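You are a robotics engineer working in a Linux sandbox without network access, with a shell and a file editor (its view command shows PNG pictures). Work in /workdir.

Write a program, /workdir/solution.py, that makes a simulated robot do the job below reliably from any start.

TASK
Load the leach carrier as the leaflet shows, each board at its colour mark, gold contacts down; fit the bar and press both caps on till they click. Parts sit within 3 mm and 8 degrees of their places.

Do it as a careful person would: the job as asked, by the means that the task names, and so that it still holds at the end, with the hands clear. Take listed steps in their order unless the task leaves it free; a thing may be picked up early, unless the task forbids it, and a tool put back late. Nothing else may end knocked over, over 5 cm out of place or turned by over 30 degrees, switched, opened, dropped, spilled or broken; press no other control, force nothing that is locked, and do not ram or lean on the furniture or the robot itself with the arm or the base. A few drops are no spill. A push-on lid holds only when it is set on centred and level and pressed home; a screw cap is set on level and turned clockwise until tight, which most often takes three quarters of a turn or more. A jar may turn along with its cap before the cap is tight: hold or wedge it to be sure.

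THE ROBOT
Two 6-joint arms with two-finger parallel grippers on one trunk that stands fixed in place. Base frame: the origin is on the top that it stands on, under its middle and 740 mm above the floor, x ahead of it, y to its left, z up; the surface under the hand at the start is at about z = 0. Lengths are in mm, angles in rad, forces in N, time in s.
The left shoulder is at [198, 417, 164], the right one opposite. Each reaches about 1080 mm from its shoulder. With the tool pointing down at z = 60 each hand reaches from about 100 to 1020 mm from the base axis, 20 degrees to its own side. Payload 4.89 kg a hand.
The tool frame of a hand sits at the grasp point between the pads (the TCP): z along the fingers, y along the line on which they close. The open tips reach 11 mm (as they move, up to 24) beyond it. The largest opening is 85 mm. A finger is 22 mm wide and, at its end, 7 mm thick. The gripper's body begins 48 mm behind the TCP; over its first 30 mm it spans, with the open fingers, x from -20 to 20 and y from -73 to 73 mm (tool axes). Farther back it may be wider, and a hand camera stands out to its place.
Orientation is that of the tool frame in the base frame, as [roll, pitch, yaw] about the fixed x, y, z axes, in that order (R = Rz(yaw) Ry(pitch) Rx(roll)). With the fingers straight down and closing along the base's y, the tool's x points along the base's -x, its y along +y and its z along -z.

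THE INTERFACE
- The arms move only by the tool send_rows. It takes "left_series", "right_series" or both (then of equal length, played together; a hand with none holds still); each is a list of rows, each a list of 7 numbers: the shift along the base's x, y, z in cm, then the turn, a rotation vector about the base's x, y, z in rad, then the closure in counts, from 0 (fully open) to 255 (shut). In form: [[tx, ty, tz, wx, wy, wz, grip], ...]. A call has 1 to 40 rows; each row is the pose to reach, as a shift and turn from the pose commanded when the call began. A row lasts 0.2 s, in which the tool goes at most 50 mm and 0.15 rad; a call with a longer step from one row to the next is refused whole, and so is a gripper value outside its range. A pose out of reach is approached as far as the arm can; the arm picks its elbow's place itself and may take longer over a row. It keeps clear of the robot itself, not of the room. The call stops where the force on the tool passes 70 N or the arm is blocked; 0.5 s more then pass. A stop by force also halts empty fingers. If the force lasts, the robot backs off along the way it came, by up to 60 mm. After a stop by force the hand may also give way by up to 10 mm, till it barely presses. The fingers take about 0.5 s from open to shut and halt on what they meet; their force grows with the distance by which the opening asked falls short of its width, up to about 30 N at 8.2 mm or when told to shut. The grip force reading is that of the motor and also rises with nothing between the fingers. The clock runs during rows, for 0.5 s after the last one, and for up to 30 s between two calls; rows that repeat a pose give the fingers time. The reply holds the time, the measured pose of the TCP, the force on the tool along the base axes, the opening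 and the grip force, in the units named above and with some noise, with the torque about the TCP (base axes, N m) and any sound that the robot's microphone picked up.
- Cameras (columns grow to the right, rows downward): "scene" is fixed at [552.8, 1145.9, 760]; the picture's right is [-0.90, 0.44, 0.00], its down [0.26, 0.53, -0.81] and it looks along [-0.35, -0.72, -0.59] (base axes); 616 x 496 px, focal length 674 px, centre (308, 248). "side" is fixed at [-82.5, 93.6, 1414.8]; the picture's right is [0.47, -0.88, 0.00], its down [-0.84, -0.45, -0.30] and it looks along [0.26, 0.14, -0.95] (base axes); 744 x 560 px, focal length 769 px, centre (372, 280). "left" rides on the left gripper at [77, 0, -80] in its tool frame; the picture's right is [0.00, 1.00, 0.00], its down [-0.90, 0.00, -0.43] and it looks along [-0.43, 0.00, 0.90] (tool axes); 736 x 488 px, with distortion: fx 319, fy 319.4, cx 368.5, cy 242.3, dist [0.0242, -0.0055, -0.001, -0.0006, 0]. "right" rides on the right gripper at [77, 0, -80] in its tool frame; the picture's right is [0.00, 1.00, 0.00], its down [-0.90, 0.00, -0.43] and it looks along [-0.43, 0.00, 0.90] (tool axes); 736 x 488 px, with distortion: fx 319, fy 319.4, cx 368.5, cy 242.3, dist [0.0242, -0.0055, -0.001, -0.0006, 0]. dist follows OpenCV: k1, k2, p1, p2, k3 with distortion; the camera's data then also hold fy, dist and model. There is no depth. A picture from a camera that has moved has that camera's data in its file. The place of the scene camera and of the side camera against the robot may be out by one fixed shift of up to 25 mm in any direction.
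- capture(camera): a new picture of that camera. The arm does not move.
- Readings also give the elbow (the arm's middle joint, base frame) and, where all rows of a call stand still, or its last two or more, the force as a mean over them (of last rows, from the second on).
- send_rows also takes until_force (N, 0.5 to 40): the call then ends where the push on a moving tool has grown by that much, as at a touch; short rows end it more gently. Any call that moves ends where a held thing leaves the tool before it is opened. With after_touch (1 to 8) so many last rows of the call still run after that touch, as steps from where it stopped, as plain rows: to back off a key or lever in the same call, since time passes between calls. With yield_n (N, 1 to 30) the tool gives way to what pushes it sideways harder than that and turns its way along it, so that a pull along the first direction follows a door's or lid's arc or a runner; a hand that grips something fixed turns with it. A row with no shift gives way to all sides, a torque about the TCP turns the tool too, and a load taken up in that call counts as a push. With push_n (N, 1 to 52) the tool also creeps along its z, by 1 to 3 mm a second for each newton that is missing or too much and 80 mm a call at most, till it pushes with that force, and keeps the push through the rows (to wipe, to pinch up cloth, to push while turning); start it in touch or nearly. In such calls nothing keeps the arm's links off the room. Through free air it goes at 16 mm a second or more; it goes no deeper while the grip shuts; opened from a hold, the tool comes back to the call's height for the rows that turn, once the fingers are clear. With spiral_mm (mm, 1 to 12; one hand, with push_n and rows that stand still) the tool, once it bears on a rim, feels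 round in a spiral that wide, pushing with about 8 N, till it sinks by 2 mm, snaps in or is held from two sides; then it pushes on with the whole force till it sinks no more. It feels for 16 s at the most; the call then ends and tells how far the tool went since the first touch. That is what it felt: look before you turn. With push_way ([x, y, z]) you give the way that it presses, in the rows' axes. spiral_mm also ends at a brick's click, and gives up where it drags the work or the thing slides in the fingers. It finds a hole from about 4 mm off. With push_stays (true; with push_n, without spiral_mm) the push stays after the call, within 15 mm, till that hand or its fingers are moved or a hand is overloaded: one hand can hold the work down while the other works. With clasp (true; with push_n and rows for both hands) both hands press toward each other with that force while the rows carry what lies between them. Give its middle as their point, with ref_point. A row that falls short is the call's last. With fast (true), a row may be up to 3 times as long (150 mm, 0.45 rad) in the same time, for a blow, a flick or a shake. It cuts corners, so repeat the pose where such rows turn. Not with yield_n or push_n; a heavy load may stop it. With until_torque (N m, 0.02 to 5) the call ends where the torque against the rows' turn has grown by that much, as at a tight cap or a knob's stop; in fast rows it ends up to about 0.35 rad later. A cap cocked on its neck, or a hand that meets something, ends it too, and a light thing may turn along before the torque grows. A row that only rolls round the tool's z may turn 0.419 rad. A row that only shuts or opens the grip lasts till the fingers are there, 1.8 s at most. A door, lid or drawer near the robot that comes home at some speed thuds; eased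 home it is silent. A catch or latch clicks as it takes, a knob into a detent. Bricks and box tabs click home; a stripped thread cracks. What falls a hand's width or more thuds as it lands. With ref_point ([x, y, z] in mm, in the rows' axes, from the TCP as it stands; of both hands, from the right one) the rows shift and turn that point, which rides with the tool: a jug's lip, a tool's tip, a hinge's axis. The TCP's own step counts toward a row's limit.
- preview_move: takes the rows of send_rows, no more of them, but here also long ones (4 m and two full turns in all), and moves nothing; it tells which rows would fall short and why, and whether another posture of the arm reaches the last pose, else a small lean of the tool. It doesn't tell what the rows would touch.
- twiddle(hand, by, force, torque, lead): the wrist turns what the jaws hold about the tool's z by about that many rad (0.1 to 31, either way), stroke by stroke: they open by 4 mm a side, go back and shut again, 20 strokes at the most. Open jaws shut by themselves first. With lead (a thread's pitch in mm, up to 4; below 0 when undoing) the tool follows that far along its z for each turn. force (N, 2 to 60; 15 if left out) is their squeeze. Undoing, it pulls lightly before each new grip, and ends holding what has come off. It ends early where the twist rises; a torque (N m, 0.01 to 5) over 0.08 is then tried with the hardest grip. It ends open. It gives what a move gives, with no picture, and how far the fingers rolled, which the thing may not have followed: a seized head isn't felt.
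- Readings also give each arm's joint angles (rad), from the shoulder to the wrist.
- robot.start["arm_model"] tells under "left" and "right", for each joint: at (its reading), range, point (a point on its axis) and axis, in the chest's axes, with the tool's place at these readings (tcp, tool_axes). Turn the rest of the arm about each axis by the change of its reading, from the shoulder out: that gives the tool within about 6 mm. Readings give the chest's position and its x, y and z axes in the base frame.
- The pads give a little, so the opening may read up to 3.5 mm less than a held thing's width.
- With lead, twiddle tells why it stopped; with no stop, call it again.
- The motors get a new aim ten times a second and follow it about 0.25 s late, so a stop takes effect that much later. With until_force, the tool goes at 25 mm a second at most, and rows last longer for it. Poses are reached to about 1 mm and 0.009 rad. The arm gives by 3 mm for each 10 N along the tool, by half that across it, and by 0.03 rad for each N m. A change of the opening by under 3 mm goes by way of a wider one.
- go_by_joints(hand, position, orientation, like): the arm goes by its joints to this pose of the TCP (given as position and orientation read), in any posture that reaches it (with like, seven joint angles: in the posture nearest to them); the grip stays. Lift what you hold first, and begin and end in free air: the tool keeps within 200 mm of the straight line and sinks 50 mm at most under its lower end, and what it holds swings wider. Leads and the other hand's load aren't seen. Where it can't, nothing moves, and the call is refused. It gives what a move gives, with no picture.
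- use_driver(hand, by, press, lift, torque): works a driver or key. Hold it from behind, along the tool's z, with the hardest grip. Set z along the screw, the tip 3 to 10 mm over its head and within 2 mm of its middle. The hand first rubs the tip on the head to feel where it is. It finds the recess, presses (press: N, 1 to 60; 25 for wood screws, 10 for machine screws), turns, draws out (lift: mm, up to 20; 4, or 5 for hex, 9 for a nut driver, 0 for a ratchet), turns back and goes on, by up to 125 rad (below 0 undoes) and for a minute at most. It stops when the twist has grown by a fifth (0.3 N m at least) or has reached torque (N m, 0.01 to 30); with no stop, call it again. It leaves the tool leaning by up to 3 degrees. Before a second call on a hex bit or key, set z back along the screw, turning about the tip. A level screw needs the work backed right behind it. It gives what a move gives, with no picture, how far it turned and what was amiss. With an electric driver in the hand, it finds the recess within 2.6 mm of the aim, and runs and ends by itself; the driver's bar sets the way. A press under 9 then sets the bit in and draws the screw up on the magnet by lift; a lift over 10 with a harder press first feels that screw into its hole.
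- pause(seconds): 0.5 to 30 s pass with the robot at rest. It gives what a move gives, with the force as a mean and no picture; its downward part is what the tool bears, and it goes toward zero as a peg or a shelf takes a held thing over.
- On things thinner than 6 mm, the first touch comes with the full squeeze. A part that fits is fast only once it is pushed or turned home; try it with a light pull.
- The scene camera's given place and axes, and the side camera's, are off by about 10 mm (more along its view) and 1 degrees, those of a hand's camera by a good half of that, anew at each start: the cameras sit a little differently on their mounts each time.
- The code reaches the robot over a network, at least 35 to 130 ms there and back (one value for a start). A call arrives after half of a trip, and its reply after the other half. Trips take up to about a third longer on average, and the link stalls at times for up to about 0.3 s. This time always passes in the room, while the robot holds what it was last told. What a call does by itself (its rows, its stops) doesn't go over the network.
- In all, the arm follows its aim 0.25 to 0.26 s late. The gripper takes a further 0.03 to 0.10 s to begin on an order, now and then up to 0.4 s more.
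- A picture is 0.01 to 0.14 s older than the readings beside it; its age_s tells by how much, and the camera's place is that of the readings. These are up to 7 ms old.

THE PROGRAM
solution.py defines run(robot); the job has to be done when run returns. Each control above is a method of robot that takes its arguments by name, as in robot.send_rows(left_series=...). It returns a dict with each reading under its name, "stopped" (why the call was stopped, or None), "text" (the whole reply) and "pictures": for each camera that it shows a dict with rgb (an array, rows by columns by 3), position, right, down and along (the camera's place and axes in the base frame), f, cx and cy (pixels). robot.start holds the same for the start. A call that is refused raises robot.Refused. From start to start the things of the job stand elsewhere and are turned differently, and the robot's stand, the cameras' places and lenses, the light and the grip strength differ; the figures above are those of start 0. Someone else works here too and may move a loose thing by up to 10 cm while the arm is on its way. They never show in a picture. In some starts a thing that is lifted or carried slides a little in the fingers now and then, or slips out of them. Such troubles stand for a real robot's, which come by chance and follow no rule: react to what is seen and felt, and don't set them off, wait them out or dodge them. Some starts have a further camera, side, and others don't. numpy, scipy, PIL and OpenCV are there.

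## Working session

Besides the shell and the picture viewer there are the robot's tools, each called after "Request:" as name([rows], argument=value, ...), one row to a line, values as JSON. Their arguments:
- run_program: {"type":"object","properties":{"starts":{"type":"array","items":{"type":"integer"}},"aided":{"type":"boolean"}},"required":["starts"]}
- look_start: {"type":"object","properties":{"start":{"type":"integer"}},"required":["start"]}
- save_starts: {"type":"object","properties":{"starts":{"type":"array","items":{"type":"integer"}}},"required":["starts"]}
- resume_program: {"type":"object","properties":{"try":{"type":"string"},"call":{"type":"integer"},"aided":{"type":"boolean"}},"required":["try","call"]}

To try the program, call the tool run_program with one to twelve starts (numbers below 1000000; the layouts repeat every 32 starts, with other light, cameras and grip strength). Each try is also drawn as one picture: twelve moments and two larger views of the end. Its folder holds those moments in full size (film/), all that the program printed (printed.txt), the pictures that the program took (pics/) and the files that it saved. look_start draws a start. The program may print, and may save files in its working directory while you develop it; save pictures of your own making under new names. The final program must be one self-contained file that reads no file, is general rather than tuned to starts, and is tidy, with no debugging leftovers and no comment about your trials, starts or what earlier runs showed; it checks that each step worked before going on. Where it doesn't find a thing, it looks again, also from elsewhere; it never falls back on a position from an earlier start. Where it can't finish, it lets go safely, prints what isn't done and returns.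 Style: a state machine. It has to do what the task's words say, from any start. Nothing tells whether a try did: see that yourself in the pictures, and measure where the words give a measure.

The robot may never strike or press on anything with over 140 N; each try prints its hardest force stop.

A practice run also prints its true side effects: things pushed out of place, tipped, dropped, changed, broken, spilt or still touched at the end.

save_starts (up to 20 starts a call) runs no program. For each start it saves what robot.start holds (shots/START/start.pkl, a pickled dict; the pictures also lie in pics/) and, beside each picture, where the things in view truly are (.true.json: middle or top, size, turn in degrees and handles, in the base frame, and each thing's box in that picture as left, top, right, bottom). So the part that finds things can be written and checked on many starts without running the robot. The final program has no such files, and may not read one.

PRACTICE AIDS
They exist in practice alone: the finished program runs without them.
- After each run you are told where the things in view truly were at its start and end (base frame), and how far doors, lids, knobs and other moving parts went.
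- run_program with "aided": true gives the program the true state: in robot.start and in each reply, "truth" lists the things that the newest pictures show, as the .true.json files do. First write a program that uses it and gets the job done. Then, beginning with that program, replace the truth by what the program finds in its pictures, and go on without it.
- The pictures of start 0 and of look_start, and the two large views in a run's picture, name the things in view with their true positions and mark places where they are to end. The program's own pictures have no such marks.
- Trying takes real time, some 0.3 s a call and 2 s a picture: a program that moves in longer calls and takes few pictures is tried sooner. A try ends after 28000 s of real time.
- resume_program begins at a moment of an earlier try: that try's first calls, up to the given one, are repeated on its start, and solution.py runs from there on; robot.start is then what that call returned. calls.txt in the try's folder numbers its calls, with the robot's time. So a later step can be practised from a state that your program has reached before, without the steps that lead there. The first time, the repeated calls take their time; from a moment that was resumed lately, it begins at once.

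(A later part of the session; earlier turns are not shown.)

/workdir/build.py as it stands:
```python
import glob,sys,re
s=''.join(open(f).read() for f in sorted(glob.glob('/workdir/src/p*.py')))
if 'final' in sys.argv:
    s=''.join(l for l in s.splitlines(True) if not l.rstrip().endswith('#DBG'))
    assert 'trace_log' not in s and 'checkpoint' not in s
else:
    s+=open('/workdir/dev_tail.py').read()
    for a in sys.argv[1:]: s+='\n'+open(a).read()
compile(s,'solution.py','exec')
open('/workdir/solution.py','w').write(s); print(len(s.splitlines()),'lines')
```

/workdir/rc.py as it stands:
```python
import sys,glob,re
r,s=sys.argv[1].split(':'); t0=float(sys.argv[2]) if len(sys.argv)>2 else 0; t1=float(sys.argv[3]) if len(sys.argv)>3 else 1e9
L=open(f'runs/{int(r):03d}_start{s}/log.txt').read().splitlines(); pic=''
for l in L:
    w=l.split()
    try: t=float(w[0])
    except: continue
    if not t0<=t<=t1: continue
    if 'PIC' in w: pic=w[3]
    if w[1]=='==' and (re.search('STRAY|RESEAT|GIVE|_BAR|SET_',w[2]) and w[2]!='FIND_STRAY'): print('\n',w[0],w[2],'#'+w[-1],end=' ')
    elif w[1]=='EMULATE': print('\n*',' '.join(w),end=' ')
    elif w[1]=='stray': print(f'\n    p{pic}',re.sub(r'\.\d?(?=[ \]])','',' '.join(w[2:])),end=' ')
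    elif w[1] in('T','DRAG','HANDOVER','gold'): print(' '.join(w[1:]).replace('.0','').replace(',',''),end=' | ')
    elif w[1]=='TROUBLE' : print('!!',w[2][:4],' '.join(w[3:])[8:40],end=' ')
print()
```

Request:
run_program(starts=[7,126,139], aided=true)

```text
start 7: the program ran to its end; ended at 1277 s after 849 calls; force stops 0; side effects: none; picture: runs/056_start7/film.png
truly, at the start (base frame, mm): leach carrier middle [252.0, 116.0, 29.0], turned -64.0 degrees; green desktop board middle [363.0, 439.0, 23.0], turned 4.0 degrees; green desktop board middle [369.0, 352.0, 23.0], turned 4.0 degrees; green desktop board middle [357.0, -125.0, 23.0], turned 20.0 degrees; yellow divider middle [368.0, 373.0, 23.0], turned 4.0 degrees; blue laptop board middle [329.0, 415.0, 23.0], turned 4.0 degrees; blue laptop board middle [401.0, 420.0, 23.0], turned 4.0 degrees; blue laptop board middle [315.0, -116.0, 23.0], turned 20.0 degrees; blue laptop board middle [383.0, -92.0, 23.0], turned 20.0 degrees; blue laptop board middle [345.0, -199.0, 23.0], turned 20.0 degrees; blue laptop board middle [413.0, -175.0, 23.0], turned 20.0 degrees; yellow divider middle [364.0, -146.0, 23.0], turned 20.0 degrees; red desktop board middle [362.0, 461.0, 23.0], turned 4.0 degrees; red desktop board middle [366.0, 395.0, 23.0], turned 4.0 degrees; red desktop board middle [372.0, -166.0, 23.0], turned 20.0 degrees; grey clamp bar middle [437.0, 166.0, 24.0], turned -86.0 degrees
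truly, at the end (base frame, mm): leach carrier middle [253.0, 117.0, 29.0], turned -63.0 degrees; green desktop board middle [217.0, 189.0, 23.0], turned 27.0 degrees; green desktop board middle [226.0, 171.0, 23.0], turned 27.0 degrees; green desktop board middle [209.0, 207.0, 23.0], turned 27.0 degrees; yellow divider middle [234.0, 153.0, 23.0], turned 27.0 degrees; blue laptop board middle [295.0, 115.0, 23.0], turned 27.0 degrees; blue laptop board middle [276.0, 151.0, 23.0], turned 27.0 degrees; blue laptop board middle [220.0, 102.0, 23.0], turned 27.0 degrees; blue laptop board middle [285.0, 133.0, 23.0], turned 27.0 degrees; blue laptop board middle [231.0, 84.0, 23.0], turned 26.0 degrees; blue laptop board middle [213.0, 119.0, 23.0], turned 27.0 degrees; yellow divider middle [270.0, 82.0, 23.0], turned 27.0 degrees; red desktop board middle [280.0, 65.0, 23.0], turned 27.0 degrees; red desktop board middle [290.0, 46.0, 23.0], turned 27.0 degrees; red desktop board middle [299.0, 28.0, 23.0], turned 27.0 degrees; grey clamp bar middle [437.0, 166.0, 24.0], turned -86.0 degrees
PICK_BOARD: a part slipped out of the fingers
PICK_BOARD: a part slipped out of the fingers
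PICK_BOARD: a part slipped out of the fingers
PICK_BOARD: the left arm fell short
PICK_BOARD: a part slipped out of the fingers
done
calls 849 pics 135 real 773

start 126: the program ran to its end; ended at 1380 s after 900 calls; force stops 0; side effects: none; picture: runs/056_start126/film.png
truly, at the start (base frame, mm): leach carrier middle [218.0, 181.0, 29.0], turned 24.0 degrees; green desktop board middle [319.0, 432.0, 23.0], turned 8.0 degrees; green desktop board middle [331.0, 345.0, 23.0], turned 8.0 degrees; green desktop board middle [320.0, -48.0, 23.0], turned -7.0 degrees; yellow divider middle [328.0, 367.0, 23.0], turned 8.0 degrees; blue laptop board middle [286.0, 405.0, 23.0], turned 8.0 degrees; blue laptop board middle [357.0, 415.0, 23.0], turned 8.0 degrees; blue laptop board middle [287.0, -22.0, 23.0], turned -7.0 degrees; blue laptop board middle [359.0, -30.0, 23.0], turned -7.0 degrees; blue laptop board middle [277.0, -110.0, 23.0], turned -7.0 degrees; blue laptop board middle [349.0, -118.0, 23.0], turned -7.0 degrees; yellow divider middle [318.0, -70.0, 23.0], turned -7.0 degrees; red desktop board middle [316.0, 454.0, 23.0], turned 8.0 degrees; red desktop board middle [325.0, 389.0, 23.0], turned 8.0 degrees; red desktop board middle [315.0, -92.0, 23.0], turned -7.0 degrees; grey clamp bar middle [442.0, 117.0, 24.0], turned -85.0 degrees
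truly, at the end (base frame, mm): leach carrier middle [146.0, 179.0, 29.0], turned 23.0 degrees; green desktop board middle [92.0, 156.0, 23.0], turned 113.0 degrees; green desktop board middle [72.0, 148.0, 23.0], turned 113.0 degrees; green desktop board middle [54.0, 139.0, 23.0], turned 113.0 degrees; yellow divider middle [184.0, 194.0, 23.0], turned 113.0 degrees; blue laptop board middle [160.0, 145.0, 23.0], turned 113.0 degrees; blue laptop board middle [178.0, 154.0, 23.0], turned 113.0 degrees; blue laptop board middle [152.0, 220.0, 23.0], turned 113.0 degrees; blue laptop board middle [142.0, 137.0, 23.0], turned 113.0 degrees; blue laptop board middle [132.0, 212.0, 23.0], turned 113.0 degrees; blue laptop board middle [114.0, 203.0, 23.0], turned 113.0 degrees; yellow divider middle [109.0, 163.0, 23.0], turned -67.0 degrees; red desktop board middle [201.0, 201.0, 23.0], turned 113.0 degrees; red desktop board middle [219.0, 210.0, 23.0], turned 113.0 degrees; red desktop board middle [237.0, 221.0, 27.0], turned 113.0 degrees; grey clamp bar middle [442.0, 117.0, 24.0], turned -85.0 degrees
CALIBRATE: the left camera could not be calibrated
PICK_BOARD: a part slipped out of the fingers
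PICK_BOARD: a part slipped out of the fingers
PICK_BOARD: the right arm fell short
call cap
calls 901 pics 149 real 877

start 139: the program ran to its end; ended at 769 s after 530 calls; force stops 0; side effects: none; picture: runs/056_start139/film.png
truly, at the start (base frame, mm): leach carrier middle [227.0, 126.0, 29.0], turned -166.0 degrees; green desktop board middle [324.0, 374.0, 23.0], turned 2.0 degrees; green desktop board middle [327.0, 286.0, 23.0], turned 2.0 degrees; green desktop board middle [241.0, -100.0, 23.0], turned -24.0 degrees; yellow divider middle [326.0, 308.0, 23.0], turned 2.0 degrees; blue laptop board middle [288.0, 351.0, 23.0], turned 2.0 degrees; blue laptop board middle [360.0, 353.0, 23.0], turned 2.0 degrees; blue laptop board middle [217.0, -66.0, 23.0], turned -24.0 degrees; blue laptop board middle [283.0, -94.0, 23.0], turned -24.0 degrees; blue laptop board middle [182.0, -146.0, 23.0], turned -24.0 degrees; blue laptop board middle [248.0, -175.0, 23.0], turned -24.0 degrees; yellow divider middle [232.0, -120.0, 23.0], turned -24.0 degrees; red desktop board middle [323.0, 396.0, 23.0], turned 2.0 degrees; red desktop board middle [325.0, 330.0, 23.0], turned 2.0 degrees; red desktop board middle [224.0, -140.0, 23.0], turned -24.0 degrees; grey clamp bar middle [460.0, 96.0, 24.0], turned -89.0 degrees
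truly, at the end (base frame, mm): leach carrier middle [227.0, 126.0, 29.0], turned -166.0 degrees; green desktop board middle [285.0, 141.0, 23.0], turned -76.0 degrees; green desktop board middle [304.0, 146.0, 23.0], turned -76.0 degrees; green desktop board middle [323.0, 150.0, 23.0], turned -76.0 degrees; yellow divider middle [189.0, 117.0, 23.0], turned -76.0 degrees; blue laptop board middle [199.0, 155.0, 23.0], turned -76.0 degrees; blue laptop board middle [216.0, 86.0, 23.0], turned -76.0 degrees; blue laptop board middle [237.0, 166.0, 23.0], turned -76.0 degrees; blue laptop board middle [218.0, 161.0, 23.0], turned -76.0 degrees; blue laptop board middle [254.0, 96.0, 23.0], turned -76.0 degrees; blue laptop board middle [235.0, 91.0, 23.0], turned -76.0 degrees; yellow divider middle [266.0, 135.0, 23.0], turned -76.0 degrees; red desktop board middle [169.0, 112.0, 23.0], turned -76.0 degrees; red desktop board middle [150.0, 106.0, 23.0], turned -76.0 degrees; red desktop board middle [129.0, 102.0, 23.0], turned -76.0 degrees; grey clamp bar middle [460.0, 96.0, 24.0], turned -89.0 degrees
PICK_BOARD: a part slipped out of the fingers
PICK_BOARD: a part slipped out of the fingers
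PICK_BOARD: a part slipped out of the fingers
done
calls 530 pics 81 real 456
```

```bash
cd /workdir; for s in 7 126 139; do python3 rc.py 56:$s | cut -c1-160 | head -40; done; grep -h "FORK " runs/056_*/log.txt
```

```text
* 174.4 EMULATE clean blue !! PICK 'a part slipped out of the finge 
    p25 [273 160 28] [-45 -0 27] 1.57 2.33 T blue l [272 159 27] 27 48 [14 39] | 
 224.3 FORK_STRAY #151 
    p29 [272 161 25] [-50 -0 27] 1.47 1.96 T blue l [272 159 25] 26 45 [14 36] | 
 264.8 FORK_STRAY #173 
    p33 [276 152 26] [-1 0 27] 0.71 0.92 
* 324.2 EMULATE clean blue !! PICK 'a part slipped out of the finge 
    p39 [279 143 24 ] [-56 0 27] 1.22 1.96 T blue l [280 141 25] 26 45 [14 36] | 
 373.0 FORK_STRAY #247 
    p43 [281 143 24] [-54 0 27] 1.11 1.86 T blue l [280 141 25] 26 46 [14 36] | 
 410.1 FORK_STRAY #269 
    p47 [280 143 24 ] [-57 0 27] 1.09 1.87 T blue l [280 141 25] 26 46 [14 36] | 
 450.0 FORK_STRAY #291 
    p51 [280 142 25] [-47 -0 27] 1.07 1.8 T blue l [280 141 25] 26 45 [14 36] | 
 489.7 DRAG_STRAY #313 DRAG [47. 24. 0.] | 
    p59 [281 131 19] [-87 0 19] 2.42 2.9 
    p62 [280 130 20] [-85 0 20] 2.69 2.92 T blue l [280 128 18] 19 90 [17 19] | 
 557.6 DRAG_STRAY #350 DRAG [34. 12. 0.] | 
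    p70 [314 142 18] [-89 0 20] 2.65 2.97 T blue l [314 140 18] 19 90 [17 19] | 
 601.9 LIFT_STRAY #376 T blue l [314 140 18] 19 90 [17 19] | 
 617.3 INSPECT_STRAY #383 gold [-0.57 0.33] | T blue l [310 141 94] 23 90 [93 96] | 
 617.3 PASS_STRAY #384 HANDOVER left [370. -60. 135.] [20. 0. 8.] 8.6 | 
* 686.6 EMULATE clean blue !! PICK 'a part slipped out of the finge 
    p80 [292 127 25] [54 -0 27] 1 2.33 T blue l [292 127 27] 30 45 [14 40] | 
 731.3 FORK_STRAY #460 
    p84 [284 134 29 ] [ 2 -0 27] 0.73 1.03 
* 792.7 EMULATE clean blue !! PICK 'the left arm fell short') 
 802.1 SET_DOWN #504 
    p91 [ 414 -170 26] [ 1 0 20] 0.65 0.88 !! PICK 'a part slipped out of the finge 
    p97 [ 407 -162 26] [-48 0 21] 1.76 2.3 T blue l [406 -164 25] 21 53 [14 35] | 
 882.1 RIGHT_STRAY #555 
    p103 [ 411 -170 30 ] [-1 0 21] 0.64 1.0 
 967.6 RESEAT_BOARD #613 
 1154.2 RESEAT_BOARD #758 
!! CALI 'the left camera could not be ca 
 204.7 RESEAT_BOARD #123 
 222.0 RESEAT_BOARD #134 
* 255.5 EMULATE clean blue !! PICK 'a part slipped out of the finge 
    p30 [195 149 29] [-46 0 -66] 1.51 2.4 T blue l [194 148 27] 114 46 [14 40] | 
 298.4 FORK_STRAY #184 
    p34 [194 150 28] [-45 -0 -66] 1 2.32 T blue l [194 148 27] 113 46 [14 40] | 
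 330.9 FORK_STRAY #205 
    p38 [185 146 29] [ -1 0 -65] 0.74 1.06 
* 398.5 EMULATE clean blue !! PICK 'a part slipped out of the finge 
    p44 [179 140 28] [-50 -0 -64] 1.24 1.92 T blue l [177 138 28] 116 36 [13 43] | 
 447.1 FORK_STRAY #277 
    p48 [180 140 26 ] [-58 0 -62] 1.25 1.93 T blue l [178 138 27] 116 42 [14 41] | 
 477.3 FORK_STRAY #297 
    p52 [179 140 26] [-57 -0 -65] 1.33 1.98 T blue l [177 138 28] 114 37 [14 42] | 
 507.7 FORK_STRAY #317 
    p56 [174 138 32 ] [-28 -0 -65] 1.01 1.55 T blue l [174 137 29] 115 23 [13 46] | 
 538.6 DRAG_STRAY #337 DRAG [ 21. -47. -0.] | 
    p64 [191 83 14] [ 88 10 -43] 2.45 2.75 T blue l [189 80 12] 135 84 [0 23] | 
 582.0 DRAG_STRAY #362 DRAG [ 24. -18. 0.] | 
    p71 [192 81 14 ] [ 92 10 -44] 2.62 2.84 T blue l [190 79 11] 135 85 [0 23] | 
 619.4 DRAG_STRAY #385 DRAG [ 28. -28. -0.] | 
    p80 [193 79 13] [ 92 11 -46] 2.61 2.85 T blue l [191 77 11] 134 85 [0 22] | 
 664.2 DRAG_STRAY #413 DRAG [-27. 28. 0.] | 
    p88 [163 110 21] [-79 0 -47] 1.81 2.97 T blue l [161 108 18] 132 90 [17 19] | 
 705.9 DRAG_STRAY #438 DRAG [-6. -5. 0.] | 
    p94 [160 105 21] [-78 -0 -55] 1.91 2.96 T blue l [158 103 18] 122 90 [17 19] | 
 740.1 LIFT_STRAY #459 T blue l [158 103 18] 122 90 [17 19] | 
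 755.2 INSPECT_STRAY #466 gold [ 0.25 -0.73] | T blue l [158 107 95] 126 89 [93 98] | 
 755.2 PASS_STRAY #467 HANDOVER left [370. -60. 135.] [-20. -0. 8.] 8.2 | 
* 822.7 EMULATE clean blue !! PICK 'the right arm fell short') 
 832.4 SET_DOWN #519 
    p105 [359 -28 26] [ 1 -0 -5] 0.76 0.92 
 915.4 RESEAT_BOARD #575 
 1288.7 RESEAT_BOARD #843 
 1308.9 RESEAT_BOARD #855 
 1332.2 RESEAT_BOARD #868 
    p148 [237 221 29 ] [ 1 0 -67] 0.79 1.02 T red de [237 221 27] 113 3 [8 45] | 
 1379.6 PINCH_STRAY #900 

* 173.0 EMULATE clean blue !! PICK 'a part slipped out of the finge 
    p25 [211 85 28] [ 24 -0 -76] 1 1.35 T blue l [211 84 27] -76 22 [13 41] | 
 210.3 FORK_STRAY #136 
    p29 [218 86 28] [ 0 -0 -76] 0 0.93 
* 263.8 EMULATE clean blue !! PICK 'a part slipped out of the finge 
    p36 [282 353 32] [-8 1 0] 0.39 0.88 T blue l [281 352 28] 1 11 [8 48] | 
 294.9 PINCH_STRAY #190 
 336.3 RESEAT_BOARD #216 
 576.8 RESEAT_BOARD #402 !! PICK 'a part slipped out of the finge 
    p70 [324 381 20] [86 0 2] 2.61 3.01 T red de [322 382 18] 2 90 [17 19] | 
 639.6 LIFT_STRAY #445 T red de [322 382 18] 2 90 [17 19] | 
 656.2 INSPECT_STRAY #452 gold [ 0.29 -01] | T red de [322 382 88] 2 90 [86 89] | 
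 656.2 PASS_STRAY #453 HANDOVER left [290. 120. 135.] [33. -0. 8.] 1 | 
  309.8 FORK 20.0 [ 0.6 -0.9 -0. ]
  342.7 FORK 20.0 [-0.5 -0.7 -1. ]
  457.9 FORK 20.0 [ 1.5  0.7 -0.6]
  488.1 FORK 20.0 [ 0.6  0.4 -0.5]
  518.5 FORK 20.0 [-0.7 -0.1  1.8]
  220.6 FORK 20.0 [-0.2  0.2 -7.1]
  236.1 FORK 20.0 [-0.   1.4  0.3]
  276.4 FORK 20.0 [ 0.4 -0.  -0.1]
  383.9 FORK 20.0 [-0.7  0.6  0.4]
  421.1 FORK 20.0 [-0.7  0.1  1.5]
  460.9 FORK 20.0 [ 0.6  0.3 -0.1]
  742.1 FORK 20.0 [ 0.4 -0.3  0.5]
```

```bash
cd /workdir; for f in 7 126; do grep -A2 "FORK 20" runs/056_start$f/log.txt | grep -v "^--" | cut -c1-125; done; sed -n '/ 1288.7 == RESEAT/,/ 1345/p' runs/056_start126/log.txt | grep -E "HEIGHT|==|INHAND|until_force': 2.5" | cut -c1-170
```

```text
  236.1 FORK 20.0 [-0.   1.4  0.3]
  239.2 #157  mv l 13 [273.9, 158.3, 62.7] F [1.1, -0.4, -0.2] [-0.03, 0.01, -0.03] gap 14.3 0.1 {'until_force': 4.0}  
  243.0 #158  mv l 16 [282.3, 146.0, 63.1] F [0.1, 0.5, 0.4] [0.03, -0.01, -0.01] gap 14.3 0.2 {'until_force': 4.0}  
  276.4 FORK 20.0 [ 0.4 -0.  -0.1]
  279.4 #179  mv l 12 [264.8, 154.7, 62.3] F [-0.8, -0.2, 0.1] [0.01, -0.02, 0.02] gap 13.8 0.0 {'until_force': 4.0}  
  281.0 #180  mv l 17 [265.8, 152.2, 62.7] F [0.4, 0.2, -0.4] [-0.01, 0.0, -0.02] gap 13.8 0.0 {'until_force': 4.0} stopped i
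  383.9 FORK 20.0 [-0.7  0.6  0.4]
  386.3 #253  mv l 13 [279.3, 144.4, 62.0] F [0.3, -0.4, 0.8] [-0.01, 0.03, 0.0] gap 14.3 0.1 {'until_force': 4.0} stopped in
  388.3 #254  mv l 21 [281.3, 140.2, 62.3] F [-1.0, 0.4, 1.0] [0.0, 0.01, 0.02] gap 14.3 0.3 {'until_force': 4.0} stopped in 
  421.1 FORK 20.0 [-0.7  0.1  1.5]
  424.2 #275  mv l 13 [291.4, 145.4, 63.2] F [-0.3, 0.4, 0.1] [-0.01, 0.0, 0.02] gap 14.5 0.1 {'until_force': 4.0}  
  428.2 #276  mv l 17 [298.8, 132.0, 62.7] F [0.3, -0.5, -0.1] [0.02, -0.01, 0.01] gap 14.5 0.0 {'until_force': 4.0}  
  460.9 FORK 20.0 [ 0.6  0.3 -0.1]
  463.9 #297  mv l 12 [264.2, 131.8, 62.8] F [-0.2, -0.6, -0.4] [0.01, 0.01, -0.01] gap 13.9 0.0 {'until_force': 4.0}  
  467.8 #298  mv l 17 [270.8, 117.1, 62.7] F [0.3, -0.5, 0.0] [0.01, 0.01, 0.01] gap 13.9 0.0 {'until_force': 4.0}  
  742.1 FORK 20.0 [ 0.4 -0.3  0.5]
  745.1 #466  mv l 12 [293.8, 126.1, 62.2] F [1.1, -0.2, 1.0] [0.02, -0.02, 0.0] gap 13.5 0.0 {'until_force': 4.0}  
  749.2 #467  mv l 18 [285.2, 141.3, 62.9] F [-1.6, 0.7, -0.1] [-0.04, 0.02, 0.0] gap 13.5 0.0 {'until_force': 4.0}  
  309.8 FORK 20.0 [ 0.6 -0.9 -0. ]
  312.6 #190  mv l 11 [194.1, 149.0, 62.4] F [-0.3, 0.1, -0.8] [-0.01, -0.01, -0.01] gap 14.2 0.0 {'until_force': 4.0}  
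  314.2 #191  mv l 17 [192.1, 148.7, 63.1] F [1.1, 0.2, 2.0] [0.0, -0.07, 0.03] gap 14.2 0.5 {'until_force': 4.0} stopped in 
  342.7 FORK 20.0 [-0.5 -0.7 -1. ]
  345.5 #211  mv l 11 [190.5, 158.2, 62.2] F [0.4, 0.2, -0.1] [0.0, -0.04, 0.0] gap 13.8 0.6 {'until_force': 4.0}  
  349.5 #212  mv l 17 [175.7, 154.7, 62.4] F [0.3, 0.0, -0.2] [0.01, 0.01, 0.0] gap 13.8 0.0 {'until_force': 4.0}  
  457.9 FORK 20.0 [ 1.5  0.7 -0.6]
  460.9 #283  mv l 12 [176.9, 136.6, 63.4] F [0.8, -0.7, 0.7] [-0.02, -0.04, 0.0] gap 14.0 0.1 {'until_force': 4.0}  
  462.2 #284  mv l 16 [176.3, 136.7, 63.9] F [1.0, -0.2, 1.7] [-0.01, -0.06, 0.01] gap 14.0 0.3 {'until_force': 4.0} stopped 
  488.1 FORK 20.0 [ 0.6  0.4 -0.5]
  491.1 #303  mv l 12 [173.0, 147.9, 63.3] F [0.2, 0.2, 0.5] [0.0, -0.03, -0.01] gap 14.5 0.0 {'until_force': 4.0}  
  492.6 #304  mv l 17 [170.9, 147.0, 64.0] F [-0.6, 0.7, 0.7] [-0.01, -0.02, 0.03] gap 14.5 0.3 {'until_force': 4.0} stopped 
  518.5 FORK 20.0 [-0.7 -0.1  1.8]
  521.7 #323  mv l 13 [169.4, 157.4, 62.7] F [0.2, -0.4, -0.4] [-0.02, 0.01, -0.03] gap 13.7 0.1 {'until_force': 4.0}  
  523.6 #324  mv l 17 [164.7, 155.9, 64.0] F [1.1, 1.7, 1.9] [-0.03, -0.04, -0.01] gap 13.7 0.3 {'until_force': 4.0} stopped 
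 1288.7 == RESEAT_BOARD after call 843
 1292.5 HEIGHT True 4.03 -0.9
 1302.2 #851  mv l 13 [250.8, 189.3, 55.2] F [1.1, 0.0, 0.6] [0.0, 0.01, 0.01] gap 2.2 31.7 {'until_force': 2.5} stopped in row 2 (left hand): the force on the tool chang
 1302.2 INHAND red d [-48   0  27] 4 z 8.0
 1303.4 == CHECK_BOARD after call 852
 1308.9 HEIGHT True 1.75 -1.3
 1308.9 == RESEAT_BOARD after call 855
 1312.8 HEIGHT True 4.07 1.2
 1325.7 #864  mv l 13 [255.8, 178.5, 56.7] F [-0.5, -0.4, 0.1] [-0.03, 0.05, 0.01] gap 1.8 31.9 {'until_force': 2.5}  
 1325.7 INHAND red d [-50   0  27] 4 z 10.0
 1326.8 == CHECK_BOARD after call 865
 1332.2 HEIGHT True 2.66 0.1
 1332.2 == RESEAT_BOARD after call 868
 1337.1 HEIGHT True 4.57 -0.1
 1345.8 #876  mv l 13 [253.2, 185.3, 55.7] F [-0.1, 0.5, 0.7] [-0.03, 0.05, -0.01] gap 2.6 31.6 {'until_force': 2.5} stopped in row 4 (left hand): the force on the tool c
```

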